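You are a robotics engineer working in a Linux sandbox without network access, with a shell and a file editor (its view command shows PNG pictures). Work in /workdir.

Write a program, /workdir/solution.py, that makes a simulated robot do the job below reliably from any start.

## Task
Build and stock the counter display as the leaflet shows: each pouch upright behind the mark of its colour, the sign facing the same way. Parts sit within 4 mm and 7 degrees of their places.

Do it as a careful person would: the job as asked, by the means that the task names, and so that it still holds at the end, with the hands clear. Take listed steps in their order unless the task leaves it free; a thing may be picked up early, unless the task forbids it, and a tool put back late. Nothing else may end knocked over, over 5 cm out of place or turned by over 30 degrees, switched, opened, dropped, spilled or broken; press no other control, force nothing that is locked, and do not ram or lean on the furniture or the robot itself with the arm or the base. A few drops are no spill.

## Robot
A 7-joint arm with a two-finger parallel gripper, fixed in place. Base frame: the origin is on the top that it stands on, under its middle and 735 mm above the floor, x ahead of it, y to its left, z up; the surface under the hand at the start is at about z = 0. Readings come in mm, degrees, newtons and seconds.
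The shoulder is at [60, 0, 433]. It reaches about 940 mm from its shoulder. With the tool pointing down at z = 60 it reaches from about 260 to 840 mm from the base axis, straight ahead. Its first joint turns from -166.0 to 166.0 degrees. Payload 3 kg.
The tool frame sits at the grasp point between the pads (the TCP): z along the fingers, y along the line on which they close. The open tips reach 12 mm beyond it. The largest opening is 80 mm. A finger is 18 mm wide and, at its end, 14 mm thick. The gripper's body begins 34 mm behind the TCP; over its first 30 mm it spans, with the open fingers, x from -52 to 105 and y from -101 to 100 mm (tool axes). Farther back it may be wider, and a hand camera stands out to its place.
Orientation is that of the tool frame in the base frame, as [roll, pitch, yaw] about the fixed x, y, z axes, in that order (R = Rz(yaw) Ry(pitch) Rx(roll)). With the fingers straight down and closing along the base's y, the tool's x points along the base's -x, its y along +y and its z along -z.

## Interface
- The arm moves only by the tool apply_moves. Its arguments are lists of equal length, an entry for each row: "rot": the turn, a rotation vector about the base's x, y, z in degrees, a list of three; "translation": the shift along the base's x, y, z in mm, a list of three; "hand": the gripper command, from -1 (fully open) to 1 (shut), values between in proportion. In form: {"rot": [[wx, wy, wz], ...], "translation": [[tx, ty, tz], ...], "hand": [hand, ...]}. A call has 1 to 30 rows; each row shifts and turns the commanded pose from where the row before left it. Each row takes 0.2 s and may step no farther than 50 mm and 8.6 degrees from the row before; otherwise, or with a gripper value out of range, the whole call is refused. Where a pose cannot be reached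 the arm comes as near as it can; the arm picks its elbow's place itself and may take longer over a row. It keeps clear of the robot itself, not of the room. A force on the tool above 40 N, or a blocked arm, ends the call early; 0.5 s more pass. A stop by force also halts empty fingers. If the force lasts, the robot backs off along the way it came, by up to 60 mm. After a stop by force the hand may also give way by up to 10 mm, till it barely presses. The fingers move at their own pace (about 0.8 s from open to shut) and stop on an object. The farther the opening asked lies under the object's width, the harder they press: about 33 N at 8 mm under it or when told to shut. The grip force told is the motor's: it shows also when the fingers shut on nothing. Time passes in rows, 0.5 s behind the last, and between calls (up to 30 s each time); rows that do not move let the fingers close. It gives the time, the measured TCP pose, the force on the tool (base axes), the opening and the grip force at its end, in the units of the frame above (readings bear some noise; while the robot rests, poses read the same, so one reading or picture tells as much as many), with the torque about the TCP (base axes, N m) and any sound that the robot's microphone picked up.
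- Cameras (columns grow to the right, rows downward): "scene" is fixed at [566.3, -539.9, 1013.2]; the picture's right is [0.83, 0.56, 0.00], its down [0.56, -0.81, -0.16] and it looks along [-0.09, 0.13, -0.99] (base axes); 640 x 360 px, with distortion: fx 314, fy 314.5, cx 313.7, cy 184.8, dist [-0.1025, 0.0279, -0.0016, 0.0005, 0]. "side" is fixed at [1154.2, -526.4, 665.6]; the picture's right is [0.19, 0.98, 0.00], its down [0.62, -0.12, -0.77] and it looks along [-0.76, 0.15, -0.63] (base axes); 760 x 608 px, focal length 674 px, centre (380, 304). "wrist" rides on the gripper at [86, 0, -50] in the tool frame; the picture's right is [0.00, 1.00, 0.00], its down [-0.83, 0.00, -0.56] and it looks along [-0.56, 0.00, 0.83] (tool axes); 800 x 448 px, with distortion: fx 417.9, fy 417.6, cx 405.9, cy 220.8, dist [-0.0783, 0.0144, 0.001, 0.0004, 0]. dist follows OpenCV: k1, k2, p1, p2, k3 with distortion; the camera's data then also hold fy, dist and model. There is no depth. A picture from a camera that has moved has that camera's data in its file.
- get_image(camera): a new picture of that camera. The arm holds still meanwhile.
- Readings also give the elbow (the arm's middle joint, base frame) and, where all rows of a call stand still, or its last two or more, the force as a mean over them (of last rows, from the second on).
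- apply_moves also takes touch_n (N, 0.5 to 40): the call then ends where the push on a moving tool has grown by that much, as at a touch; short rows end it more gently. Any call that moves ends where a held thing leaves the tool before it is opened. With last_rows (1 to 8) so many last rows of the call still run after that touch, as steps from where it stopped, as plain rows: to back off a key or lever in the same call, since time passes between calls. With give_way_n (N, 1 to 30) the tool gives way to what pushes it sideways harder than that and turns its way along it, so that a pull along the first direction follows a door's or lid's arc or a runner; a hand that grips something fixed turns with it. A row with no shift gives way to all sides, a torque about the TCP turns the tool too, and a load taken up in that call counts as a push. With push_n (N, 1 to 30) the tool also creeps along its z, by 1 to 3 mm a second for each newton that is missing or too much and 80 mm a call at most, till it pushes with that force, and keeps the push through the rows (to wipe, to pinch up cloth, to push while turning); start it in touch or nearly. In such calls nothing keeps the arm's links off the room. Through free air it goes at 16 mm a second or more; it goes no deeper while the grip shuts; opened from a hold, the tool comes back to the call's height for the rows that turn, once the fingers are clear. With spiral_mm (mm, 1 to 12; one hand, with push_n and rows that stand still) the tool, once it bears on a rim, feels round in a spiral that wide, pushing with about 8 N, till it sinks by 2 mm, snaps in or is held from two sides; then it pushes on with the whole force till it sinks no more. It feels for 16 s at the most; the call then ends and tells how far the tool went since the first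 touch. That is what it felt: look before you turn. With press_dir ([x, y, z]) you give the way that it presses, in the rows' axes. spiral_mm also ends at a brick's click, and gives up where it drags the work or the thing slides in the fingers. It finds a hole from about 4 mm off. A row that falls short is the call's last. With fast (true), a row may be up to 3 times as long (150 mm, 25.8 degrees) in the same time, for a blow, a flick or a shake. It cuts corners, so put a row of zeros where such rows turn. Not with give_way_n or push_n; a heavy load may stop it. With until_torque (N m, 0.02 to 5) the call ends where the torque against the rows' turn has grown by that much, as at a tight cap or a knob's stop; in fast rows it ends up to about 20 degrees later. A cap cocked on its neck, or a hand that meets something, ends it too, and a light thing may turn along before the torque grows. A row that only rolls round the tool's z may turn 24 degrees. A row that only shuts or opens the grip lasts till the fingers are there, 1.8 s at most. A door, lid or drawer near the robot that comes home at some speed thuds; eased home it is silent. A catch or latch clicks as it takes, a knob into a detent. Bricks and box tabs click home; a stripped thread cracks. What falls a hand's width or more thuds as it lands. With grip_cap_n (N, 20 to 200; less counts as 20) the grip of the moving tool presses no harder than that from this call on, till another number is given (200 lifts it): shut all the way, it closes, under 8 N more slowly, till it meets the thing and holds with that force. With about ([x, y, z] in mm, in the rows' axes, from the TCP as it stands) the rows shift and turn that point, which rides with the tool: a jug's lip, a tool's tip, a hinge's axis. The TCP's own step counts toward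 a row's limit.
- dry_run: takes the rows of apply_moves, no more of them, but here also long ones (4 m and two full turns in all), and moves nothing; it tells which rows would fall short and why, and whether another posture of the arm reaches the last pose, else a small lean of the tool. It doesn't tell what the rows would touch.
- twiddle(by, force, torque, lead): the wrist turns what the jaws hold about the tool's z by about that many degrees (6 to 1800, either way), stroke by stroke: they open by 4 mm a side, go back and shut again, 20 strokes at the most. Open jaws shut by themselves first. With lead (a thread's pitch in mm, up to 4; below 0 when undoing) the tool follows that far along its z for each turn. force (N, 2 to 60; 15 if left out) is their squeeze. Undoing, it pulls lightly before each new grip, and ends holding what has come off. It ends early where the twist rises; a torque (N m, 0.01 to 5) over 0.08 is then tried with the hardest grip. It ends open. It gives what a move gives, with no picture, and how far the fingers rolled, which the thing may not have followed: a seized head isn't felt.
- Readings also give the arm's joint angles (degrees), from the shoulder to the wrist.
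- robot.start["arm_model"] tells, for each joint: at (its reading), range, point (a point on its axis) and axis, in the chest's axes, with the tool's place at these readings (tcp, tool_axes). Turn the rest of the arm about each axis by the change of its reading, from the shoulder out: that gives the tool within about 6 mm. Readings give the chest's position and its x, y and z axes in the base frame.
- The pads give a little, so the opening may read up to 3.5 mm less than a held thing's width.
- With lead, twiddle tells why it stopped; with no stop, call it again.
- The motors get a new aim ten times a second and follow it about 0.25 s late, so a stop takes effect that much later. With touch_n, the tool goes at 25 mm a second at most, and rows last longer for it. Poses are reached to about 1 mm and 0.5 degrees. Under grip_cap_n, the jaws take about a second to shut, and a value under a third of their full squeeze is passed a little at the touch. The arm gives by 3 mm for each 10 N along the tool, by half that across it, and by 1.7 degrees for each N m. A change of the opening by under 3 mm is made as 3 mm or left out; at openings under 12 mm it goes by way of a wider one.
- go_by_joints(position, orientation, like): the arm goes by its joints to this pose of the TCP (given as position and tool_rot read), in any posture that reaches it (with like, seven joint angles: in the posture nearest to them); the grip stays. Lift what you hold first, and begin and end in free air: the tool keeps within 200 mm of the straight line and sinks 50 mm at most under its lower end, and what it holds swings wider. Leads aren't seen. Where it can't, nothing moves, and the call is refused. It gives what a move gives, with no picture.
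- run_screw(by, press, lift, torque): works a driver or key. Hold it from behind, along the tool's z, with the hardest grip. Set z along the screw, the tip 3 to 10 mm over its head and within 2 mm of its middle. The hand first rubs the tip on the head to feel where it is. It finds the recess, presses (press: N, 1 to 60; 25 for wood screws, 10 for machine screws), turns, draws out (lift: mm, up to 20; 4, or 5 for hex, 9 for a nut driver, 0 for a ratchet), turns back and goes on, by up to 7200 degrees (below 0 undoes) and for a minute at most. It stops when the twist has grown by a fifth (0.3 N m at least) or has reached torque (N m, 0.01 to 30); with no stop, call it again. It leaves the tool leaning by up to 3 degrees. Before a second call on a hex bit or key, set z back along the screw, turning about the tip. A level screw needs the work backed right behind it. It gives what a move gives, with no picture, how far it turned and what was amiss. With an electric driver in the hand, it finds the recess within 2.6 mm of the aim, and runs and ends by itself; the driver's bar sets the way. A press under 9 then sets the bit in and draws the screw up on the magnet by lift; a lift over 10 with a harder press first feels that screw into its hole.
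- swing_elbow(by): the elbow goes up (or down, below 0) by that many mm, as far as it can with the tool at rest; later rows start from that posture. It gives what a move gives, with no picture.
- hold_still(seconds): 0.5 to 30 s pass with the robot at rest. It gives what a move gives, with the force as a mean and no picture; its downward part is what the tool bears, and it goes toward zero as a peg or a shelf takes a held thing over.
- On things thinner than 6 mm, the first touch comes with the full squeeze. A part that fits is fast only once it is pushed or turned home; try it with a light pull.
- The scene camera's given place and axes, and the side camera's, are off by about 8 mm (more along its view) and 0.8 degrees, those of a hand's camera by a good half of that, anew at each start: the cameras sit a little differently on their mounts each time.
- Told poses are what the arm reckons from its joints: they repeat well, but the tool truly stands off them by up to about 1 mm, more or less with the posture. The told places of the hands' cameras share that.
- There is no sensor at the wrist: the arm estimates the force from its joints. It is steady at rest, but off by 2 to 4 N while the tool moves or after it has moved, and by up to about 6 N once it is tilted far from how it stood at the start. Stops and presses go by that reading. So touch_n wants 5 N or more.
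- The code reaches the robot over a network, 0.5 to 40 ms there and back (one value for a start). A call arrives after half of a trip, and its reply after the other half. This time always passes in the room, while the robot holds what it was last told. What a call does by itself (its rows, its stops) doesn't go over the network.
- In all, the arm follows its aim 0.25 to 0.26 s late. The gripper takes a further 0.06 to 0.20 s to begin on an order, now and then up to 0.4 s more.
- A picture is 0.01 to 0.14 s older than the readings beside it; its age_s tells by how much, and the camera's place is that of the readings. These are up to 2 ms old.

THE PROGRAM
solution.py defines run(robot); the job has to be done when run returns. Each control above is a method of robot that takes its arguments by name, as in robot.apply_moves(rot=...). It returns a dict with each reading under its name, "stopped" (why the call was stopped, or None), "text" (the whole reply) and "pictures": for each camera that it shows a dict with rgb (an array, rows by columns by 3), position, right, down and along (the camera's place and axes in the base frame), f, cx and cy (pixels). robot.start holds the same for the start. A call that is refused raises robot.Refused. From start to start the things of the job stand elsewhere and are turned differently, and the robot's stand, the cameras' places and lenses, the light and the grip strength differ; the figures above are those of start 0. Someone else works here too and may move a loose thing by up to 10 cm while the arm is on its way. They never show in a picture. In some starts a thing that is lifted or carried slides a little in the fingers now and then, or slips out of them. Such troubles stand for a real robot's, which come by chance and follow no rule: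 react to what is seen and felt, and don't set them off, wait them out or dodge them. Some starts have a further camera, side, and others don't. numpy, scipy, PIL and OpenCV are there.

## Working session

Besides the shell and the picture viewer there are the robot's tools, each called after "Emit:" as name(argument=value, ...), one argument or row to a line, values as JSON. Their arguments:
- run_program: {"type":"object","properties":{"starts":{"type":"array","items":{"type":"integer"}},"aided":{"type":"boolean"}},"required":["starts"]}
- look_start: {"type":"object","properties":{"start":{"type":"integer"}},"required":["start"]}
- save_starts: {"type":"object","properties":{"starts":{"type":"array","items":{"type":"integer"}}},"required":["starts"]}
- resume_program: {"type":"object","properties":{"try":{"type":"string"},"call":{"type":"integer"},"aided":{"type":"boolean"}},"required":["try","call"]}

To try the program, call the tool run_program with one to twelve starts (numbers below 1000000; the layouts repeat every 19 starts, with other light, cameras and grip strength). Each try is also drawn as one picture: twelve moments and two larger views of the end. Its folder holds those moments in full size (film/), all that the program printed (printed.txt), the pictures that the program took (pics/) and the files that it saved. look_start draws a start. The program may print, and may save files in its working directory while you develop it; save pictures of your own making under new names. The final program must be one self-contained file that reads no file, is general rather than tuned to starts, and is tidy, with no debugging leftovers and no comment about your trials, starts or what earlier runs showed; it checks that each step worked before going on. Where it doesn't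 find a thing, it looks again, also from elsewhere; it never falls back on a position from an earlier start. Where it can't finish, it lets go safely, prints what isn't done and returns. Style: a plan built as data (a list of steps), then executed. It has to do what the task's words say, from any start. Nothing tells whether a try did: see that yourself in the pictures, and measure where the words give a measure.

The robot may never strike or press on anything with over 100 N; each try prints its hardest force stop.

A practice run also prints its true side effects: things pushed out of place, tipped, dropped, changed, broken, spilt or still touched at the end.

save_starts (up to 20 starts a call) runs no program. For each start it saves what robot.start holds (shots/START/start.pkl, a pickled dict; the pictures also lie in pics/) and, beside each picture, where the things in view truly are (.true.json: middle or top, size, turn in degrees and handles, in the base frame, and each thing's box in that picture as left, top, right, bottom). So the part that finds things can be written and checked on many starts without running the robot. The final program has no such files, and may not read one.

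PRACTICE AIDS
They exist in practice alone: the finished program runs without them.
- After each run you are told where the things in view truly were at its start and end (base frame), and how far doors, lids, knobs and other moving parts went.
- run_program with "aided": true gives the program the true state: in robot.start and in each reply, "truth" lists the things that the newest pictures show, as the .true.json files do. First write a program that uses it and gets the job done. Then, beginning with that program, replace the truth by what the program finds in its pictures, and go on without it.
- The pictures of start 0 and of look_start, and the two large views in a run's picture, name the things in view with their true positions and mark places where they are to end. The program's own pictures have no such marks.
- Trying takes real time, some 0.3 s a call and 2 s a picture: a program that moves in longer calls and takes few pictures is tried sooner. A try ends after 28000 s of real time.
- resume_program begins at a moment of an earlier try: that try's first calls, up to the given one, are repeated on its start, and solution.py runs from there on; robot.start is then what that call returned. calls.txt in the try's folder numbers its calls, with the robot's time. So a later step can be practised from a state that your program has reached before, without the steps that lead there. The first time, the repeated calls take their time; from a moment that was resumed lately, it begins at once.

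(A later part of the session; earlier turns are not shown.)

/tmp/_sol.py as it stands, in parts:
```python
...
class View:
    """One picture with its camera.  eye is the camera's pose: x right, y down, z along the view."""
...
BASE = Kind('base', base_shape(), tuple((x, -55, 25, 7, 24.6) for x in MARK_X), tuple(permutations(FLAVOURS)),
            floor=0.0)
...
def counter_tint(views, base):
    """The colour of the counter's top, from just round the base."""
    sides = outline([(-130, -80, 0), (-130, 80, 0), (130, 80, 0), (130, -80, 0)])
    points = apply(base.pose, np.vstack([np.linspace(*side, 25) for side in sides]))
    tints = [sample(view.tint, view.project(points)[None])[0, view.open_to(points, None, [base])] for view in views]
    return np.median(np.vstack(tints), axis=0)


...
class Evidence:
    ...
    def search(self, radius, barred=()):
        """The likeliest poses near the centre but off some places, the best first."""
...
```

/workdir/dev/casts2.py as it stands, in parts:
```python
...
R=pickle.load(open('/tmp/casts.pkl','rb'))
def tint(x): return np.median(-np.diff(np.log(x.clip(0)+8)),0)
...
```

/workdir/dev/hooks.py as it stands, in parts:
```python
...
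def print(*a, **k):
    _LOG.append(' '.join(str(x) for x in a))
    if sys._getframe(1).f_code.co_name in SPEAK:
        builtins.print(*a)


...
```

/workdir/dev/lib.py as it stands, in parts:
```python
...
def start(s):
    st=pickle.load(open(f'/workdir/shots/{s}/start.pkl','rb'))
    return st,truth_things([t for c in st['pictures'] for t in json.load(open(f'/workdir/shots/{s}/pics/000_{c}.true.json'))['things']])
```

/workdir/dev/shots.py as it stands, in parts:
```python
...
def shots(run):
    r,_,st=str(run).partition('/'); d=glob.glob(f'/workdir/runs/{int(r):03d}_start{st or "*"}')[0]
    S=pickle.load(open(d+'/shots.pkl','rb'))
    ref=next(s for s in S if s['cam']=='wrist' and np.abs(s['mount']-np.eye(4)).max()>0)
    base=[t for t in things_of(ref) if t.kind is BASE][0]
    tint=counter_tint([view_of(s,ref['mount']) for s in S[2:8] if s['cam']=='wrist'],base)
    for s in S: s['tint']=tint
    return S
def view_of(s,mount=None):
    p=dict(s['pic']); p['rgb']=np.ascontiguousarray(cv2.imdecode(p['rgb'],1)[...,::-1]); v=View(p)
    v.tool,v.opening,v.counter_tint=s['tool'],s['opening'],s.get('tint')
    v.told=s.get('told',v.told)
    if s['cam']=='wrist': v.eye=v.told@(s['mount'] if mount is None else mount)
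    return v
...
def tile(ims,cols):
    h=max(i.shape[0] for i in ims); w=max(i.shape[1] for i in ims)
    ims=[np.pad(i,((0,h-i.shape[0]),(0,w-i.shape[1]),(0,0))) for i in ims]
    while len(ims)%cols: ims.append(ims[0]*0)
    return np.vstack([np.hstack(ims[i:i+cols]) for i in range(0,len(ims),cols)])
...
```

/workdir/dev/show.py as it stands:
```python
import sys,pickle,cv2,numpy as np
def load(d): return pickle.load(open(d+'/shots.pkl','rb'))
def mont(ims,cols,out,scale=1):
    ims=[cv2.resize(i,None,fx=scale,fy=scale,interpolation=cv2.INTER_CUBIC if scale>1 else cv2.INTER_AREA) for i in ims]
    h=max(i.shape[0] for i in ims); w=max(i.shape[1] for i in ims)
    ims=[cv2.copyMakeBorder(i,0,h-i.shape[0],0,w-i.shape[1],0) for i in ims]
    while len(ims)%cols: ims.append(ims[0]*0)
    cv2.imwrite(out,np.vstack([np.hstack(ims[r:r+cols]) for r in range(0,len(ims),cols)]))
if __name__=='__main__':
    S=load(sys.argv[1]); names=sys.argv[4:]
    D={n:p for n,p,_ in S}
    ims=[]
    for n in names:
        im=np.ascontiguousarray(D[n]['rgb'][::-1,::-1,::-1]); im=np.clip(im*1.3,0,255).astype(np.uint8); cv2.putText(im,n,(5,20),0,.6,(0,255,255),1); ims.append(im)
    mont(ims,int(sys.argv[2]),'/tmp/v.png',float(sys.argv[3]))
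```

```bash
cd /workdir; cat src/30_arm.py; cat dev/casts2.py; cat /tmp/t.py
```

```text
# ---------------------------------------------------------------- the arm

class Trouble(Exception):
    """Something went otherwise than planned; the step is begun anew."""


class Kinematics:
    """The arm's chain, for choosing postures with the elbow up and the joints off their stops."""

    def __init__(self, start):
        model = start['arm_model']
        axes, origin = np.array(start['chest axes'], float).T, np.array(start['chest position'], float)
        self.at = np.array(model['at'], float)
        self.low, self.high = np.array(model['range'], float).T
        self.points = np.array(model['point']) @ axes.T + origin
        self.axes = np.array([unit(axes @ axis) for axis in model['axis']])
        self.tool = pose(axes @ np.array(model['tool_axes']).T, axes @ model['tcp'] + origin)
        self.shoulder = self.points[0]

    def bearing(self, places):
        away = np.asarray(places)[..., :2] - self.shoulder[:2]
        return np.degrees(np.arctan2(away[..., 1], away[..., 0]))

    def forward(self, joints):
        """Tool poses, and each joint's point and axis, for rows of joint angles."""
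        chain = np.tile(np.eye(4), (len(joints), 1, 1))
        points, axes = [], []
        for point, axis, angle in zip(self.points, self.axes, np.radians(joints - self.at).T):
            points.append(chain[:, :3, :3] @ point + chain[:, :3, 3])
            axes.append(chain[:, :3, :3] @ axis)
            twist = np.zeros((4, 4))
            twist[:3, :3], twist[:3, 3] = np.cross(np.eye(3), axis), np.cross(point, axis)
            chain = chain @ (np.eye(4) + np.multiply.outer(np.sin(angle), twist)
                             + np.multiply.outer(1 - np.cos(angle), twist @ twist))
        return chain @ self.tool, np.stack(points, 1), np.stack(axes, 1)

    def solve(self, poses, seeds=None):
        """Joint angles for each tool pose, and how strained each posture is (inf if out of reach)."""
        poses = np.asarray(poses)
        if seeds is not None:
            return self.descend(poses, np.array(seeds, float))
        bearing = self.bearing(poses[:, :3, 3])
        heading = np.degrees(np.arctan2(poses[:, 1, 1], poses[:, 0, 1])) - 90
        middle = (self.low[6] + self.high[6]) / 2
        seeds = np.tile([0., 25, 0, 115, 0, 40, 0], (len(poses), 1))
        seeds[:, 0], seeds[:, 6] = bearing, middle + wrap(bearing - heading - middle)
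        joints, strain = self.descend(poses, seeds.copy())
        hard = np.flatnonzero((strain > 5) & (joints[:, 3] > 100))
        for swing in (-30, 30) if len(hard) else ():
            other, other_strain = self.descend(poses[hard], seeds[hard] + [-swing, 0, swing, 0, 0, 0, 0])
            better = other_strain < strain[hard]
            joints[hard[better]], strain[hard[better]] = other[better], other_strain[better]
        return joints, strain

    def descend(self, poses, joints):
        upright = np.array([0, 0, 1, 0, 0, 0, 0])
        margin = np.array([12, 12, 12, 6, 12, 8, 14])
        for count in range(28):
            tools, points, axes = self.forward(joints)
            turn = Rotation.from_matrix(poses[:, :3, :3] @ tools[:, :3, :3].transpose(0, 2, 1)).as_rotvec()
            error = np.hstack([poses[:, :3, 3] - tools[:, :3, 3], 300 * turn])
            jacobian = np.radians(np.concatenate([np.cross(axes, tools[:, None, :3, 3] - points), 300 * axes], 2))
            over = joints - np.clip(joints, self.low + margin, self.high - margin)
            ease = 0.01 if count < 23 else 0.0
            damping = 0.02 + ease * (60 * (over != 0) + upright)
            normal = jacobian @ jacobian.transpose(0, 2, 1) + damping[:, :, None] * np.eye(7)
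            pull = (jacobian @ error[:, :, None])[:, :, 0] - ease * (60 * over + upright * joints)
            step = np.linalg.solve(normal, pull[:, :, None])[:, :, 0]
            joints += step * np.minimum(1, 20 / (np.abs(step).max(1, keepdims=True) + 1e-9))
        slack = np.minimum(joints - self.low, self.high - joints)
        out = np.radians(self.bearing(poses[:, :3, 3]))
        elbow = points[:, 3] - self.shoulder
        aside = np.abs(elbow[:, 1] * np.cos(out) - elbow[:, 0] * np.sin(out))
        behind = np.maximum(0, -elbow[:, 0] * np.cos(out) - elbow[:, 1] * np.sin(out))
        strain = (aside / 80) ** 2 + (behind / 70) ** 2 + (np.maximum(0, 55 - joints[:, 3]) / 10) ** 2
        strain += (np.maximum(0, np.abs(joints[:, 4]) - 55) / 30) ** 2
        strain += 6 * (np.maximum(0, 1 - slack / (2 * margin)) ** 2).sum(1)
        reached = (np.linalg.norm(error, axis=1) < 0.5) & (slack.min(1) > 1.5) & (joints[:, 3] > 32)
        natural = (aside < 160) & (behind < 130) & (np.abs(joints[:, 4]) < 115)
        return joints, np.where(reached & natural, strain, np.inf)


def between(start, end, share):
    turn = Rotation.from_matrix(end[:3, :3] @ start[:3, :3].T).as_rotvec() * share
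    return pose(Rotation.from_rotvec(turn).as_matrix() @ start[:3, :3], start[:3, 3] + share * (end - start)[:3, 3])


def gap(start, end):
    """The distance and the angle between two poses."""
    step = difference(start, end)
    return np.linalg.norm(step[:3]), np.linalg.norm(step[3:])


class Arm:
    """The robot's controls, with the commanded pose (aim) and the measured one (tool) kept up to date."""

    def __init__(self, robot):
        self.robot = robot
        self.kinematics = Kinematics(robot.start)
        self.note(robot.start)
        self.aim = self.tool
        self.asked_opening = min(self.opening, 80.0)
        self.told_mount = inv(self.tool) @ View(robot.start['pictures']['wrist']).told
        self.mount = np.eye(4)
        self.counter_tint = None

    def note(self, reading):
        self.reading = reading
        self.tool = pose(Rotation.from_euler('xyz', reading['tool_rot'], degrees=True).as_matrix(), reading['position'])
        self.joints = np.array(reading['joint angles'], float)
        self.opening = reading['opening']
        stopped = reading['stopped'] or ('a pose is out of reach' if 'out of reach' in reading['text'] else None)
        if stopped:
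            self.aim = self.tool
        return stopped

    def arrival(self):
        """None if the tool has come to its aim."""
        length, angle = gap(self.aim, self.tool)
        return None if length < 6 and angle < 4 else 'the arm fell short'

    def glide(self, *goals, pace=30.0, **options):
        """Straight moves through the goals at pace mm a row.  Returns why they were stopped, or None."""
        rows = []
        for goal in goals:
            length, angle = gap(self.aim, goal)
            count = max(1, math.ceil(length / pace), math.ceil(angle / min(8.0, pace / 2)))
            turn = Rotation.from_matrix(goal[:3, :3] @ self.aim[:3, :3].T).as_rotvec(degrees=True)
            rows += [((turn / count).tolist(), ((goal - self.aim)[:3, 3] / count).tolist())] * count
            self.aim = goal
        for first in range(0, len(rows), 30):
            turns, shifts = map(list, zip(*rows[first:first + 30]))
            hand = [1 - self.asked_opening / 40] * len(turns)
            stopped = self.note(self.robot.apply_moves(rot=turns, translation=shifts, hand=hand, **options))
            if stopped:
                return stopped
        return self.arrival()

    def swing(self, goal, joints, splits=2):
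        """A move by joints to a chosen posture, in parts if need be.  Returns why it was stopped, or None."""
        angles = Rotation.from_matrix(goal[:3, :3]).as_euler('xyz', degrees=True)
        try:
            reading = self.robot.go_by_joints(position=goal[:3, 3].tolist(), orientation=angles.tolist(),
                                              like=joints.tolist())
        except self.robot.Refused as refusal:
            halfway = (self.joints + joints) / 2
            via = self.kinematics.forward(halfway[None])[0][0]
            via[2, 3] = max(via[2, 3], min(self.aim[2, 3], goal[2, 3]))
            if not splits:
                return str(refusal)
            return self.swing(via, halfway, splits - 1) or self.swing(goal, joints, splits - 1)
        self.aim = goal
        return self.note(reading) or self.arrival()

    def trim(self, goal, lead=(0, 0, 0), keen=(0, 0, 0)):
        """Brings a point in the tool's frame to its place at the goal, most exactly in the direction keen.

        The joints move in small jerks, so that may take some tries; they stick too much for a finer turn.
        It gives up where something holds the tool back.
        """
        for _ in range(12):
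            miss = apply(goal, lead) - apply(self.tool, lead)
            if gap(self.tool, goal)[1] > 0.6:
                stopped = self.glide(goal @ inv(self.tool) @ self.aim)
            elif np.linalg.norm(miss * (1, 1, 0.6)) > 0.7 or abs(miss @ keen) > 0.2:
                stopped = self.glide(shift(*0.6 * miss) @ self.aim)
            else:
                return
            if stopped or gap(self.aim, self.tool)[0] > 3.5:
                return

    def grip(self, opening):
        self.asked_opening = float(opening)
        return self.glide(self.aim)

    def rest(self, seconds=0.5):
        self.note(self.robot.hold_still(seconds=seconds))

    def look(self):
        """A picture from the hand camera, taken at rest.  Its place is reckoned from the tool's, so the two agree."""
        self.rest()
        view = View(self.robot.get_image(camera='wrist')['pictures']['wrist'])
        view.told = pose(view.told[:3, :3], apply(self.tool, self.told_mount[:3, 3]))
        view.eye = view.told @ self.mount
        view.tool, view.opening, view.counter_tint = self.tool, self.opening, self.counter_tint
        return view

    def overview(self):
        return View(self.robot.get_image(camera='scene')['pictures']['scene'])
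import pickle,numpy as np,cv2
np.set_printoptions(precision=2,suppress=True,linewidth=200)
R=pickle.load(open('/tmp/casts.pkl','rb'))
def tint(x): return np.median(-np.diff(np.log(x.clip(0)+8)),0)
def hp(x):
    h=cv2.cvtColor(x[None].astype(np.float32),cv2.COLOR_RGB2HSV)[0,:,0]; h=np.where(h>270,h-360,h); p=1-(x.min(1)+8)/(x.max(1)+8)
    return np.median(h),np.median(p)
keys=['rail top','rail face','sign top','sign face','step','mark red','mark yellow','mark green','pouch red','pouch yellow','pouch green']
if __name__=='__main__':
    rows=[]
    for st,D in R.items():
        A={k:np.vstack(v) for k,v in D.items()}
        rows.append([st,*tint(A['counter']),*tint(A['base']),*tint(A['finger']),np.median(A['finger']),*np.std([tint(x) for x in D['finger']],0)]+[hp(A[k])[0] if k in A else np.nan for k in keys])
    rows=np.array(rows); rows=rows[np.argsort(rows[:,1]+rows[:,2])]
    print('start counter base finger lum fsd',keys)
    for r in rows: print('%3d'%r[0],' '.join('%5.2f'%x for x in r[1:7]),'%3d'%r[7],' '.join('%4.2f'%x for x in r[8:10]),' '.join('%4.0f'%x for x in r[10:]))
import sys,os; sys.path.insert(0,'/workdir/dev')
from shots import *
S=shots('042/144')
truth=[Thing(RAIL,shift(x,y,6)@spin(z=87.2),('pink',)*3) for x,y in ((420,-602),(380,-600),(340,-598))]+[Thing(SIGN,shift(300,-596,6)@spin(z=87.2),('yellow',)*3)]
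for ns,c in (((13,14,15),(355,-593,28)),((17,18,19),(204,-584,79)),((21,22,23),(421,-536,22))):
    V=[view_of(S[n]) for n in ns]; known=[t for t in things_of(S[ns[0]])]
    for kind in (SIGN,RAIL):
        G=guesses(V,kind,np.array(c),300,3,known)
        print(ns,kind.name,[(round(float(s),2),t.middle[:2].round().tolist(),round(yaw_of(t.pose))) for s,t in G[:6]])
        for s,g in G[:4]:
            f=fit_edges(V,kind.shape,g.pose,(4,4,.6,.3,.3,3),known,kind.axes); print('    ',f.pose[:3,3],'%.1f s=%.2f ends=%.2f n=%d'%(yaw_of(f.pose),f.support,f.ends,f.count))
    for t in truth:
        f=fit_edges(V,t.shape,t.pose,STILL,known+[o for o in truth if o is not t],t.kind.axes); print('  truth',f.pose[:3,3],'s=%.2f ends=%.2f n=%d'%(f.support,f.ends,f.count))
ims=[]
for n in (13,14,21,22):
    v=view_of(S[n]); ims+= [np.ascontiguousarray(v.rgb[...,::-1]),cv2.cvtColor((255*v.likeness('pink')).astype(np.uint8),cv2.COLOR_GRAY2BGR)]
cv2.imwrite('/tmp/v.png',cv2.resize(tile(ims,2),None,fx=.75,fy=.75))
```

```bash
cd /workdir; python3 dev/casts2.py; cat dev/casts.py; ls shots | wc -l; ls shots | tr '\n' ' '; cat dev/shots.py
```

```text
start counter base finger lum fsd ['rail top', 'rail face', 'sign top', 'sign face', 'step', 'mark red', 'mark yellow', 'mark green', 'pouch red', 'pouch yellow', 'pouch green']
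144 -0.03  0.05 -0.00  0.20 -0.12 -0.04 113 0.05 0.07  -60  -61   65   59  217   -8   60  146   -6   59  144
120  0.13  0.14  0.16  0.28  0.09  0.12  79 0.13 0.17  -35  -35   51   46  218   -3   50  135    1   45  124
101  0.09  0.19  0.13  0.34 -0.02  0.06  88 0.02 0.03  -31  -30   52   47  216   -1   50  133    9   49  118
 17  0.14  0.15  0.17  0.32  0.07  0.07 114 0.07 0.10  -32  -31   49   43  218   -2   47  133   -0   46  128
 13  0.14  0.18  0.17  0.34  0.03  0.06 110 0.02 0.02  -30  -33   52   45  218   -2   48  132    1   45  125
127  0.16  0.16  0.19  0.33  0.09  0.11 104 0.07 0.16  -32  -32   48   44  219   -2   47  132    2   43  120
104  0.14  0.18  0.17  0.36  0.06  0.13 104 0.06 0.14  -30  -31   50   44  217   -1   48  132    2   46  121
112  0.16  0.18  0.19  0.32  0.07  0.09 114 0.05 0.08  -29  -27   51   44  217   -2   47  132    1   45  124
119  0.19  0.15  0.22  0.29  0.09  0.05 108 0.02 0.03  -29  -31   46   40  221   -2   44  131   -1   43  127
 18  0.14  0.21  0.17  0.37  0.06  0.12 119 0.13 0.11  -28  -28   49   44  217   -0   47  129    7   46  114
  4  0.17  0.18  0.19  0.33  0.07  0.07 100 0.04 0.06  -30  -28   51   45  218   -2   48  131    1   45  125
 26  0.12  0.23  0.15  0.38  0.07  0.15 105 0.06 0.08  -28  -29   53   47  215   -0   50  130    4   48  115
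 37  0.17  0.18  0.20  0.33  0.09  0.10 105 0.05 0.07  -29  -30   47   43  219   -1   46  130    4   42  109
116  0.15  0.20  0.18  0.37  0.04  0.08 113 0.02 0.03  -27  -27   48   44  217   -0   46  129    4   44  116
  5  0.17  0.20  0.20  0.36  0.08  0.10 117 0.09 0.16  -26  -25   47   43  218   -1   45  127    1   45  123
  7  0.16  0.21  0.20  0.35  0.10  0.13 106 0.06 0.08  -24  -12   51   46  nan   -0   44  126    0   43  113
121  0.16  0.22  0.19  0.37  0.05  0.08  90 0.03 0.04  -27  -29   50   43  217   -1   47  129    4   44  114
 15  0.20  0.19  0.22  0.34  0.10  0.10  94 0.03 0.05  -26  -25   45   39  219   -1   44  128    2   43  119
  9  0.18  0.21  0.23  0.38  0.10  0.16  94 0.08 0.14  -24  -25   46   42  218    0   45  127    5   42  110
108  0.18  0.21  0.21  0.38  0.14  0.16 113 0.06 0.14  -26  -27   51   41  217   -0   47  128    3   42  115
 10  0.19  0.20  0.22  0.35  0.13  0.11  93 0.06 0.15  -27  -28   47   42  219   -1   46  128    3   42  115
113  0.17  0.22  0.20  0.39  0.06  0.13 107 0.05 0.06  -25  -24   47   42  216    0   46  128    7   44  108
117  0.17  0.23  0.21  0.40  0.08  0.13  95 0.16 0.18  -23  -23   48   43  216    1   45  127    2   44  119
 32  0.18  0.23  0.21  0.39  0.09  0.11 100 0.05 0.06  -25  -25   48   43  218    0   45  127    4   42  111
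  1  0.19  0.22  0.22  0.37  0.10  0.10 105 0.05 0.06  -24  -25   46   42  219   -0   44  127    4   42  113
 11  0.18  0.23  0.20  0.37  0.09  0.11 126 0.13 0.07  -26  -23   51   43  217    0   45  127    3   44  117
126  0.18  0.23  0.21  0.40  0.10  0.16 100 0.12 0.10  -23  -24   46   43  217    1   45  126    5   42  102
124  0.18  0.24  0.21  0.40  0.12  0.17  87 0.06 0.15  -23  -24   47   45  216    1   46  126    6   43  107
 16  0.18  0.24  0.21  0.39  0.07  0.11  94 0.02 0.03  -24  -24   48   42  217    1   46  126    4   43  108
 12  0.19  0.23  0.21  0.38  0.08  0.11  97 0.04 0.05  -24  -25   47   44  217    0   45  127    3   44  118
128  0.18  0.24  0.20  0.39  0.11  0.15 104 0.07 0.08  -24  -25   49   42  216    0   46  127    3   44  116
118  0.19  0.23  0.22  0.39  0.12  0.15  86 0.15 0.11  -24  -22   47   43  217    0   45  126    3   43  117
107  0.19  0.24  0.21  0.40  0.13  0.18 127 0.06 0.10  -23  -23   46   41  216    1   46  125    5   43  111
105  0.21  0.22  0.26  0.39  0.11  0.12  86 0.05 0.05  -22  -23   44   41  218    0   43  125    4   41  113
125  0.19  0.24  0.22  0.40  0.08  0.11  90 0.02 0.03  -23  -24   48   41  217    1   45  125    3   43  120
  8  0.20  0.23  0.23  0.41  0.12  0.14  93 0.05 0.07  -21  -21   46   42  219    1   44  125    4   42  107
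123  0.18  0.26  0.20  0.41  0.12  0.19 122 0.06 0.10  -23  -20   50   41  216    1   48  125    4   44  114
102  0.19  0.25  0.22  0.41  0.15  0.17 104 0.08 0.21  -23  -23   47   42  217    0   45  126    5   42  110
103  0.19  0.25  0.23  0.43  0.09  0.16  94 0.04 0.06  -20  -19   46   42  217    1   44  124    6   43  110
122  0.20  0.25  0.23  0.42  0.10  0.12 122 0.05 0.06  -22  -23   47   42  218    1   44  124    6   41  107
 14  0.22  0.24  0.26  0.40  0.11  0.12 102 0.05 0.06  -21  -21   44   40  218    0   43  124    3   41  109
  6  0.24  0.23  0.28  0.39  0.14  0.14  95 0.07 0.09  -22  -22   42   40  220    0   42  123    2   40  111
  3  0.25  0.23  0.28  0.38  0.18  0.14  91 0.14 0.08  -22  -21   43   39  220    1   40  124    3   40  117
  2  0.19  0.29  0.24  0.45  0.06  0.15  84 0.01 0.02  -18  -17   47   44  214    2   45  123    6   43  108
129  0.22  0.27  0.25  0.43  0.14  0.16 105 0.14 0.07  -19  -17   45   42  217    1   43  121    6   42  110
106  0.21  0.29  0.24  0.44  0.10  0.16  88 0.02 0.03  -19  -16   46   41  217    2   43  120    6   42  102
 45  0.24  0.28  0.27  0.45  0.13  0.16  99 0.04 0.06  -18  -18   44   39  217    1   43  121    6   41  102
  0  0.25  0.30  0.30  0.46  0.16  0.20  79 0.05 0.07  -17  -15   42   39  217    2   41  118    7   40  101
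115  0.25  0.33  0.28  0.49  0.20  0.26  93 0.07 0.08  -14  -13   43   39  217    3   42  116    9   39   94
import sys,os,re; sys.path.insert(0,'/workdir/dev')
from shots import *
done={}; 
for d in sorted(glob.glob('/workdir/runs/*_start*/shots.pkl')):
    m=re.search(r'(\d+)_start(\d+)',d); done[int(m[2])]=m[1]
R={}
for st,r in sorted(done.items()):
    try: S=shots(f'{r}/{st}')
    except Exception as e: print(st,'skip',type(e).__name__); continue
    n=next((i for i,s in enumerate(S) if 'take' in s['stack']),None)
    if n is None: continue
    T=things_of(S[n])
    if st==144: T=[t for t in T if t.kind is not RAIL]+[Thing(RAIL,shift(x,y,6)@spin(z=87.2),('pink',)*3) for x,y in ((420,-602),(380,-600),(340,-598))]
    V=[view_of(s,S[n]['mount']) for s in S[:n] if s['cam']=='wrist'][:20]
    D=defaultdict(list)
    def take(key,v,P,own,oth):
        ok=v.open_to(P,own,oth)
        if ok.sum()>3:
            px=v.project(P[ok])[None]; D[key].append(sample(v.smooth,px)[0])
    for v in V:
        for t in T:
            oth=[o for o in T if o is not t]; own=(t.shape,t.pose)
            if t.kind is BASE:
                take('base',v,apply(t.pose,box(np.arange(-80,81,10),(-35,-25,40,55),(24.5,))),own,oth)
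                for x,c in zip(MARK_X,t.colours): take('mark '+c,v,apply(t.pose,box(np.arange(x-20,x+21,5),(-58,-55,-52),(25,))),None,oth)
                take('counter',v,apply(t.pose,box(np.arange(-120,121,10),(-80,80),(0,))),None,T)
            elif t.kind in (RAIL,SIGN):
                h=2*t.shape.half[2]
                take(t.kind.name+' top',v,apply(t.pose,box(np.arange(-100,101,10),(0,),(h+.3,))),own,oth)
                take(t.kind.name+' face',v,apply(t.pose,box(np.arange(-80,81,10),(-3.3,3.3),(h-8 if t.kind is RAIL else 64,))),own,oth)
            elif t.kind is STEP: take('step',v,apply(t.pose,box(np.arange(-80,81,10),(-10,0,8),(48.3,))),own,oth)
            elif t.kind is SIDE: take('side',v,apply(t.pose,box((-3.3,3.3),(0,20,40),(20,40,60,75))),own,oth)
            elif t.kind is POUCH: take('pouch '+t.colours[0],v,apply(t.pose,np.array([(x,s*y,z) for x in (-19,19) for s in(-1,1) for y,z in((9,65),(6.5,69),(5,73))])),None,oth+[])
        for s in (-1,1): D['finger'].append(sample(v.smooth,v.project(apply(v.tool,box((11,),s*(v.opening/2+np.arange(12,22,2)),(-26,-24,-22))))[None])[0])
    R[st]={k:x for k,x in D.items()}
    print(st,end=' ',flush=True)
pickle.dump(R,open('/tmp/casts.pkl','wb'))
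39
0 1 10 11 12 13 14 144 15 16 17 18 2 200 201 202 203 204 205 206 207 208 209 210 211 212 213 214 215 216 217 218 3 4 5 6 7 8 9 """python3 dev/shots.py RUN cols scale overlay(0/1) n n n ... -> /tmp/v.png"""
import sys; sys.path.insert(0,'/workdir/dev')
from lib import *
BYNAME={k.name:k for k in [*KINDS.values(),LEAFLET]}
def shots(run):
    r,_,st=str(run).partition('/'); d=glob.glob(f'/workdir/runs/{int(r):03d}_start{st or "*"}')[0]
    S=pickle.load(open(d+'/shots.pkl','rb'))
    ref=next(s for s in S if s['cam']=='wrist' and np.abs(s['mount']-np.eye(4)).max()>0)
    base=[t for t in things_of(ref) if t.kind is BASE][0]
    tint=counter_tint([view_of(s,ref['mount']) for s in S[2:8] if s['cam']=='wrist'],base)
    for s in S: s['tint']=tint
    return S
def view_of(s,mount=None):
    p=dict(s['pic']); p['rgb']=np.ascontiguousarray(cv2.imdecode(p['rgb'],1)[...,::-1]); v=View(p)
    v.tool,v.opening,v.counter_tint=s['tool'],s['opening'],s.get('tint')
    v.told=s.get('told',v.told)
    if s['cam']=='wrist': v.eye=v.told@(s['mount'] if mount is None else mount)
    return v
def things_of(s):
    return [Thing(BYNAME[n],p,(c,)*3 if isinstance(c,str) else c,st and [x for x in PLAN if x.name==st][0]) for n,p,c,st in s['things']]
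def held_of(s):
    return s['held'] and Thing(BYNAME[s['held'][0]],s['tool']@inv(s['held'][1]),s['held'][2])
def tile(ims,cols):
    h=max(i.shape[0] for i in ims); w=max(i.shape[1] for i in ims)
    ims=[np.pad(i,((0,h-i.shape[0]),(0,w-i.shape[1]),(0,0))) for i in ims]
    while len(ims)%cols: ims.append(ims[0]*0)
    return np.vstack([np.hstack(ims[i:i+cols]) for i in range(0,len(ims),cols)])
if __name__=='__main__':
    S=shots(sys.argv[1]); cols=int(sys.argv[2]); sc=float(sys.argv[3]); ims=[]
    if len(sys.argv)==5:
        for i,s in enumerate(S): print(i,s['call'],s['cam'],s['stack'],s['held'] and s['held'][0])
        sys.exit()
    for n in map(int,sys.argv[5:]):
        s=S[n]; v=view_of(s); im=cv2.resize(np.ascontiguousarray(v.rgb[...,::-1]),None,fx=sc,fy=sc,interpolation=cv2.INTER_CUBIC if sc>1 else cv2.INTER_AREA)
        if sys.argv[4]=='1':
            T=things_of(s)+([held_of(s)] if s['held'] else [])
            for t in T: im=draw(v,[(t.shape,t.pose)],im,sc,[o for o in T if o is not t])
        cv2.putText(im,str(n),(4,18),0,.6,(255,255,255),2); ims.append(im)
    cv2.imwrite('/tmp/v.png',tile(ims,cols))
```

```bash
cd /workdir; cat dev/lib.py; cat > /tmp/m.py <<'E'
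import sys; sys.path.insert(0,'/workdir/dev')
from shots import *
ims=[]
for st in (0,144,3,11,207,215,5,16):
    s=pickle.load(open(f'/workdir/shots/{st}/start.pkl','rb'))
    for c in ('scene','wrist'):
        ims.append(cv2.resize(np.ascontiguousarray(np.asarray(s['pictures'][c]['rgb'])[...,::-1]),(420,236),interpolation=cv2.INTER_AREA))
cv2.imwrite('/tmp/v.png',tile(ims,4))
E
python3 /tmp/m.py
```

```text
import glob,sys,pickle,time,json,types
_src=''.join(open(f).read() for f in sorted(glob.glob('/workdir/src/*.py')))
open('/tmp/_sol.py','w').write(_src)
exec(compile(_src,'/tmp/_sol.py','exec'))
np.set_printoptions(precision=2,suppress=True,linewidth=170)
from show import mont, load
def draw(view,items,im=None,s=2,others=()):
    if im is None: im=cv2.resize(np.ascontiguousarray(view.rgb[...,::-1]),None,fx=s,fy=s,interpolation=cv2.INTER_CUBIC)
    for shape,place in items:
        sc,_=probe([view],shape,place,others,5)
        if not sc: continue
        for p,f,w in zip(sc[0].pixels,sc[0].found(),sc[0].weights):
            cv2.circle(im,tuple(np.round(((p+.5)*s-.5)*16).astype(int)),20,((0,255,0) if w==1 else (255,255,0)) if f else (0,0,255),-1,cv2.LINE_AA,4)
    return im
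def mkview(p,o,mount=None):
    v=View(p)
    if o.get('position') is not None:
        v.tool=pose(Rotation.from_euler('xyz',o['tool_rot'],degrees=True).as_matrix(),o['position']); v.opening=o['opening']
    if mount is not None: v.eye=v.told@mount
    return v
NS=types.SimpleNamespace
KINDS={'display base':BASE,'display side':SIDE,'blue step block':STEP,'pink rail':RAIL,'yellow sign board':SIGN,'chilli pouch':POUCH,'lime pouch':POUCH,'cheese pouch':POUCH}
COL={'chilli pouch':('red',)*3,'lime pouch':('green',)*3,'cheese pouch':('yellow',)*3}
def truth_things(L):
    D={(t['name'],tuple(t['centre'])):t for t in L if t['name'] in KINDS}
    return [Thing(KINDS[t['name']],shift(*t['centre'][:2],t['foot_top_z'][0])@spin(z=t['yaw']),COL.get(t['name'])) for t in D.values()]
def start(s):
    st=pickle.load(open(f'/workdir/shots/{s}/start.pkl','rb'))
    return st,truth_things([t for c in st['pictures'] for t in json.load(open(f'/workdir/shots/{s}/pics/000_{c}.true.json'))['things']])
```

View /tmp/v.png

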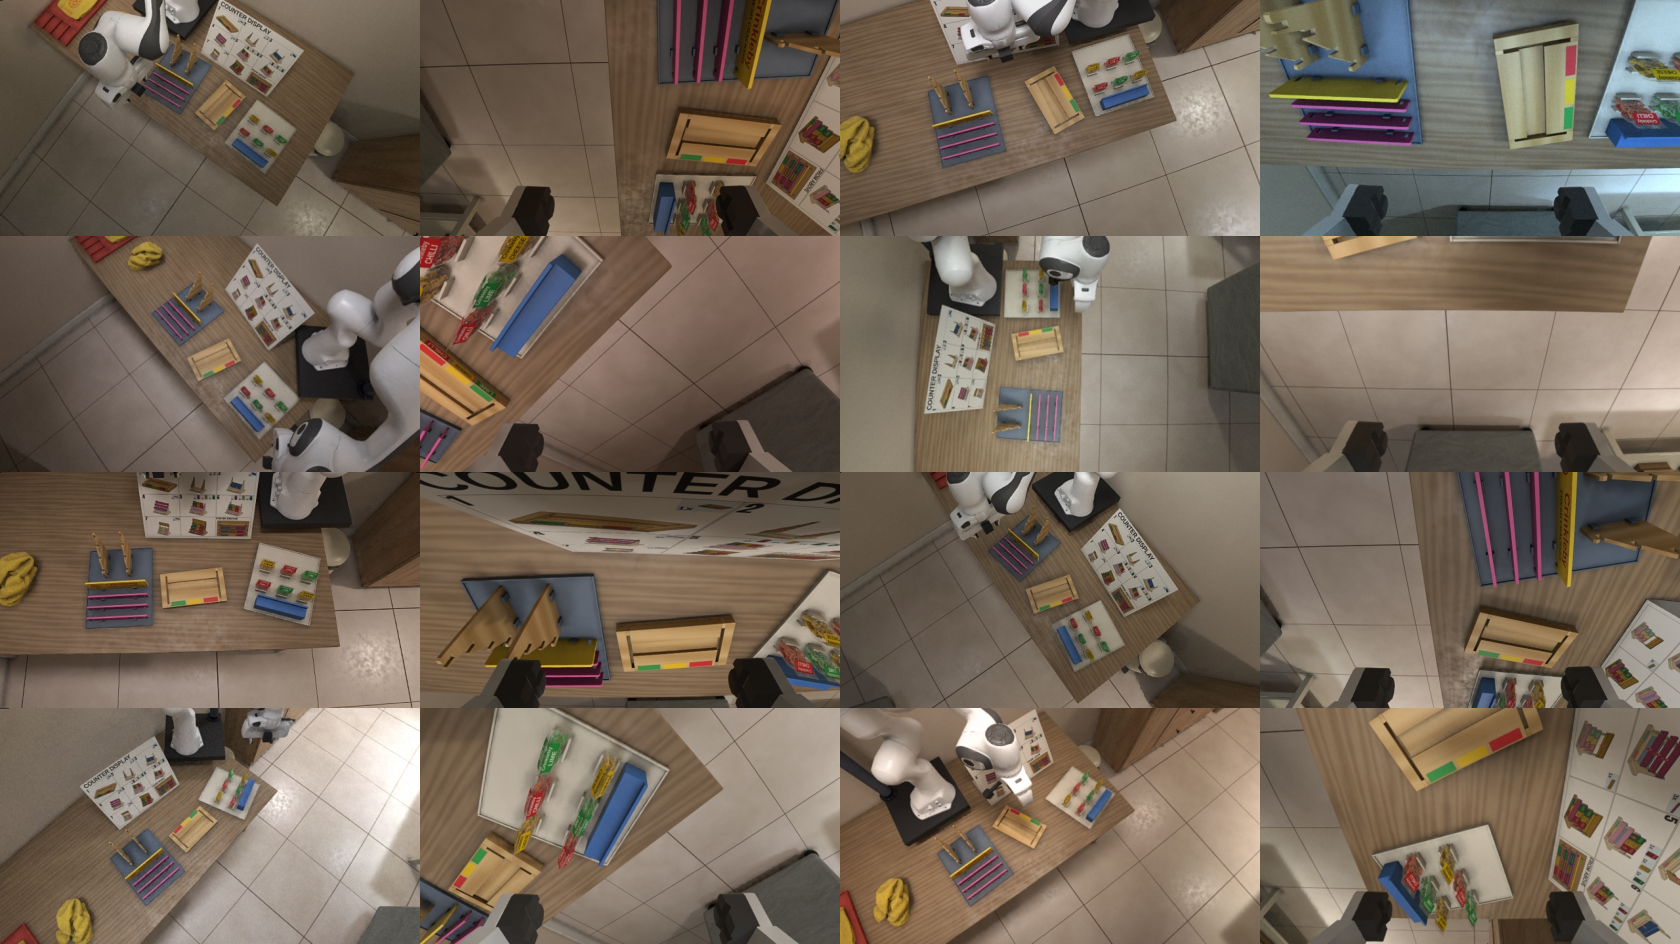

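```bash
cd /workdir; cat > /tmp/m.py <<'E'
import sys,os; sys.path.insert(0,'/workdir/dev')
from shots import *
from casts2 import R,tint
rows=[]
for st in sorted(map(int,os.listdir('/workdir/shots'))):
    s,T=start(st); base=[t for t in T if t.kind is BASE]
    v=View(s['pictures']['scene']); w=View(s['pictures']['wrist'])
    if not base: continue
    c=counter_tint([v],base[0]); m=np.median(v.tint,axis=(0,1)); mw=np.median(w.tint,axis=(0,1))
    cw=tint(np.vstack(R[st]['counter'])) if st in R else [np.nan]*2
    rows.append([st,*c,*(c-m),*cw,*(cw-mw)])
rows=np.array(rows); print(rows); print(np.nanmean(rows,0),np.nanstd(rows,0))
# wrist: first picture of each run
rows=[]
import re
done={}
for d in sorted(glob.glob('/workdir/runs/*_start*/shots.pkl')):
    m=re.search(r'(\d+)_start(\d+)',d); done[int(m[2])]=m[1]
for st,r in sorted(done.items()):
    if st not in R: continue
    S=pickle.load(open(glob.glob(f'/workdir/runs/{r}_start{st}/shots.pkl')[0],'rb'))
    s=next(s for s in S if s['cam']=='wrist'); w=view_of(s)
    cw=tint(np.vstack(R[st]['counter'])); rows.append([st,*cw,*(cw-np.median(w.tint,axis=(0,1)))])
rows=np.array(rows); print(np.mean(rows,0),np.std(rows,0),rows.min(0),rows.max(0))
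E
python3 /tmp/m.py
```

```text
[[  0.     0.17   0.22   0.06   0.07   0.25   0.3    0.09   0.11]
 [  1.     0.2    0.23   0.06   0.09   0.19   0.22   0.05   0.07]
 [  2.     0.22   0.32   0.07   0.12   0.19   0.29   0.06   0.08]
 [  3.     0.16   0.18   0.05   0.08   0.25   0.23   0.05   0.09]
 [  4.     0.18   0.21   0.06   0.11   0.17   0.18   0.06   0.11]
 [  5.     0.14   0.17   0.07   0.1    0.17   0.2    0.08   0.1 ]
 [  6.     0.15   0.13   0.05   0.03   0.24   0.23   0.08   0.07]
 [  7.     0.14   0.2    0.05   0.09   0.16   0.21   0.06   0.08]
 [  8.     0.14   0.21   0.06   0.09   0.2    0.23   0.     0.01]
 [  9.     0.15   0.19   0.08   0.07   0.18   0.21   0.08   0.08]
 [ 10.     0.14   0.19   0.05   0.08   0.19   0.2    0.06   0.09]
 [ 11.     0.12   0.2    0.05   0.09   0.18   0.23   0.07   0.12]
 [ 12.     0.15   0.18   0.05   0.07   0.19   0.23   0.07   0.11]
 [ 13.     0.18   0.22   0.04   0.06   0.14   0.18   0.04   0.06]
 [ 14.     0.21   0.21   0.07   0.09   0.22   0.24   0.08   0.1 ]
 [ 15.     0.15   0.12   0.05   0.05   0.2    0.19  -0.    -0.  ]
 [ 16.     0.23   0.27   0.07   0.11   0.18   0.24   0.07   0.07]
 [ 17.     0.18   0.22   0.06   0.1    0.14   0.15   0.06   0.09]
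 [ 18.     0.19   0.25   0.08   0.09   0.14   0.21   0.06   0.06]
 [144.     0.16   0.18   0.06   0.07  -0.03   0.05   0.03   0.04]
 [200.     0.21   0.24   0.03   0.05    nan    nan    nan    nan]
 [201.     0.13   0.21   0.09   0.12    nan    nan    nan    nan]
 [202.     0.17   0.22   0.05   0.04    nan    nan    nan    nan]
 [203.     0.17   0.24   0.02   0.02    nan    nan    nan    nan]
 [204.     0.26   0.24   0.03   0.05    nan    nan    nan    nan]
 [205.     0.15   0.14   0.04   0.05    nan    nan    nan    nan]
 [206.     0.18   0.19   0.05   0.08    nan    nan    nan    nan]
 [207.     0.21   0.24   0.04   0.07    nan    nan    nan    nan]
 [208.     0.2    0.21   0.04   0.07    nan    nan    nan    nan]
 [209.     0.19   0.22   0.03   0.06    nan    nan    nan    nan]
 [210.     0.06   0.13   0.04   0.07    nan    nan    nan    nan]
 [211.     0.17   0.24   0.08   0.11    nan    nan    nan    nan]
 [212.     0.2    0.21   0.05   0.05    nan    nan    nan    nan]
 [213.     0.2    0.29   0.06   0.09    nan    nan    nan    nan]
 [214.     0.18   0.19   0.04   0.08    nan    nan    nan    nan]
 [215.     0.15   0.21   0.04   0.08    nan    nan    nan    nan]
 [216.     0.15   0.15   0.03   0.03    nan    nan    nan    nan]
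 [217.     0.15   0.21   0.04   0.06    nan    nan    nan    nan]
 [218.     0.13   0.25   0.05   0.09    nan    nan    nan    nan]]
[109.9    0.17   0.21   0.05   0.07   0.18   0.21   0.06   0.08] [99.01  0.03  0.04  0.02  0.02  0.06  0.05  0.02  0.03]
[68.29  0.18  0.22  0.06  0.08] [52.63  0.04  0.05  0.02  0.03] [ 0.   -0.03  0.05  0.    0.  ] [144.     0.25   0.33   0.09   0.12]
```

```bash
cd /workdir; cp -r src src_042; grep -n "counter_tint\|View(\|cached_property" src/*.py dev/*.py; cat dev/hooks.py | head -80
```

```text
src/00_head.py:5:from functools import cached_property, lru_cache
src/20_vision.py:38:        self.counter_tint = None
src/20_vision.py:41:    @cached_property
src/20_vision.py:47:    @cached_property
src/20_vision.py:56:            off = (self.tint - self.counter_tint - TINTS[colour][:2]) / TINTS[colour][2:]
src/30_arm.py:105:        self.told_mount = inv(self.tool) @ View(robot.start['pictures']['wrist']).told
src/30_arm.py:107:        self.counter_tint = None
src/30_arm.py:184:        view = View(self.robot.get_image(camera='wrist')['pictures']['wrist'])
src/30_arm.py:187:        view.tool, view.opening, view.counter_tint = self.tool, self.opening, self.counter_tint
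src/30_arm.py:191:        return View(self.robot.get_image(camera='scene')['pictures']['scene'])
src/50_finding.py:141:def counter_tint(views, base):
src/60_job.py:200:            arm.counter_tint = counter_tint(views, self.base)
src/60_job.py:202:                view.counter_tint = arm.counter_tint
src/60_job.py:326:        for edge in counter_edges(View(self.arm.robot.start['pictures']['scene']), self.base.middle, fixed):
dev/edges.py:5:    st,T=start(s); v=View(st['pictures']['scene'])
dev/lib.py:16:    v=View(p)
dev/r1.py:11:    self.arm.mount, self.arm.counter_tint, self.calibrated = np.array([[0.99997583281758, -0.006217004852190437, -0.0031116926993673875, -4.062945649683035], [0.006206314763331738, 0.99997484638103, -0.0034334038932330277, 0.3840564593003502], [0.003132959917698635, 0.0034140087731957826, 0.9999892644954999, 7.093753868109572], [0.0, 0.0, 0.0, 1.0]]), np.array([0.15588077902793884, 0.21476639807224274]), True
dev/rect.py:5:    st,T=start(s); v=View(st['pictures']['scene'])
dev/resume.py:20:    self.arm.mount, self.arm.counter_tint, self.calibrated = np.array({s['mount'].tolist()!r}), np.array({np.array(s['tint']).tolist()!r}), True
dev/shots.py:10:    tint=counter_tint([view_of(s,ref['mount']) for s in S[2:8] if s['cam']=='wrist'],base)
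dev/shots.py:14:    p=dict(s['pic']); p['rgb']=np.ascontiguousarray(cv2.imdecode(p['rgb'],1)[...,::-1]); v=View(p)
dev/shots.py:15:    v.tool,v.opening,v.counter_tint=s['tool'],s['opening'],s.get('tint')


# ================================================================ development hooks
import pickle, time, sys, traceback
np.set_printoptions(precision=2, suppress=True, linewidth=170)
SHOTS, TRUTH, CTX = [], {}, {}
import builtins
_LOG = []


def print(*a, **k):
    _LOG.append(' '.join(str(x) for x in a))
    if sys._getframe(1).f_code.co_name in SPEAK:
        builtins.print(*a)


_KINDS = {'display base': BASE, 'display side': SIDE, 'blue step block': STEP, 'pink rail': RAIL, 'yellow sign board': SIGN, 'chilli pouch': POUCH, 'lime pouch': POUCH, 'cheese pouch': POUCH}
_COL = {'chilli pouch': ('red',) * 3, 'lime pouch': ('green',) * 3, 'cheese pouch': ('yellow',) * 3}


class Spy:
    def __init__(self, robot):
        self._r, self.start, self.Refused, self.n = robot, robot.start, robot.Refused, 0

    def __getattr__(self, name):
        def call(**k):
            self.n += 1
            if self.n > MAXCALLS or time.process_time() > MAXCPU:
                raise KeyboardInterrupt('cut off for time')
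            r = getattr(self._r, name)(**k)
            if name == 'get_image':
                CTX['pic'] = r['pictures'][k['camera']]
                CTX['truth'] = r.get('truth')
            elif name != 'hold_still' and (r.get('stopped') or 'ound' in r['text'] or 'short' in r['text'] or VERBOSE):
                print(f"  [{self.n}] {name} t={r['time']} p={r['position']} F={r['wrist_force']} o={r['opening']} j={np.round(r['joint angles']).astype(int).tolist()} stop={str(r['stopped'])[:60]}",
                      [l for l in r['text'].split('\n') if 'ound' in l or 'short' in l])
            return r
        return call


def _events(job, view, truth):
    known = TRUTH.setdefault('known', [])
    held = None
    if job.held is not None and view.tool is not None:
        want = apply(view.tool @ inv(job.grip), job.held.shape.middle)
        cands = [t for t in truth if _KINDS.get(t['name']) is job.held.kind]
        held = min(cands, key=lambda t: np.linalg.norm(want - t['centre']), default=None)
        if held is None:
            print('    EVENT held thing not in view', view.number)
        else:
            off = (view.tool @ inv(job.grip))[:3, :3].T @ (held['centre'] - want)
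            line = f"held {held['name']} v{view.number} off {off} tilt {held['tilt']} o={view.opening}"
            (event if np.linalg.norm(off) > 4 else print)('    ' + line)
    for t in truth:
        if t is held or 'yaw' not in t or 'tilt' not in t:
            continue
        same = [k for k in known if k['name'] == t['name']]
        if not any(np.linalg.norm(np.subtract(k['centre'], t['centre'])) < 2.5 and abs(wrap(k['yaw'] - t['yaw'])) < 2.5 and abs(k['tilt'] - t['tilt']) < 3 for k in same):
            placed = [x for x in job.things if x.step and _KINDS.get(t['name']) is x.kind and np.linalg.norm(x.middle - t['centre']) < 3.5 and t['tilt'] < 4]
            if TRUTH.get('begun') and not placed:
                near = min(same, key=lambda k: np.linalg.norm(np.subtract(k['centre'], t['centre'])), default=None)
                if near:
                    event(f"    moved v{view.number} call {job.arm.robot.n} {t['name']} {t['centre']} yaw {t['yaw']} tilt {t['tilt']} from {near['centre']} yaw {near['yaw']}")
            known.append(t)
    TRUTH['begun'] = True


def event(*a):
    TRUTH['events'] = TRUTH.get('events', 0) + 1
    _LOG.append('EVENT ' + ' '.join(map(str, a)))
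    if TRUTH['events'] <= SAY_EVENTS:
        builtins.print(*a)


def _keep(view, cam):
    job = CTX['job']
    pic = dict(CTX['pic']); pic['rgb'] = cv2.imencode('.jpg', np.ascontiguousarray(pic['rgb'][..., ::-1]), [cv2.IMWRITE_JPEG_QUALITY, 97, cv2.IMWRITE_JPEG_SAMPLING_FACTOR, cv2.IMWRITE_JPEG_SAMPLING_FACTOR_444])[1]
    stack = [f.name for f in traceback.extract_stack() if f.name not in ('look', '_look', '_keep', 'wrapped', '_overview', '<listcomp>')][-3:]
    SHOTS.append(dict(pic=pic, told=view.told, cam=cam, call=job.arm.robot.n, tool=view.tool, opening=view.opening, mount=job.arm.mount, stack=stack, truth=CTX['truth'],
                      things=[(t.kind.name, t.pose, t.colours, t.step and t.step.name) for t in job.things],
```

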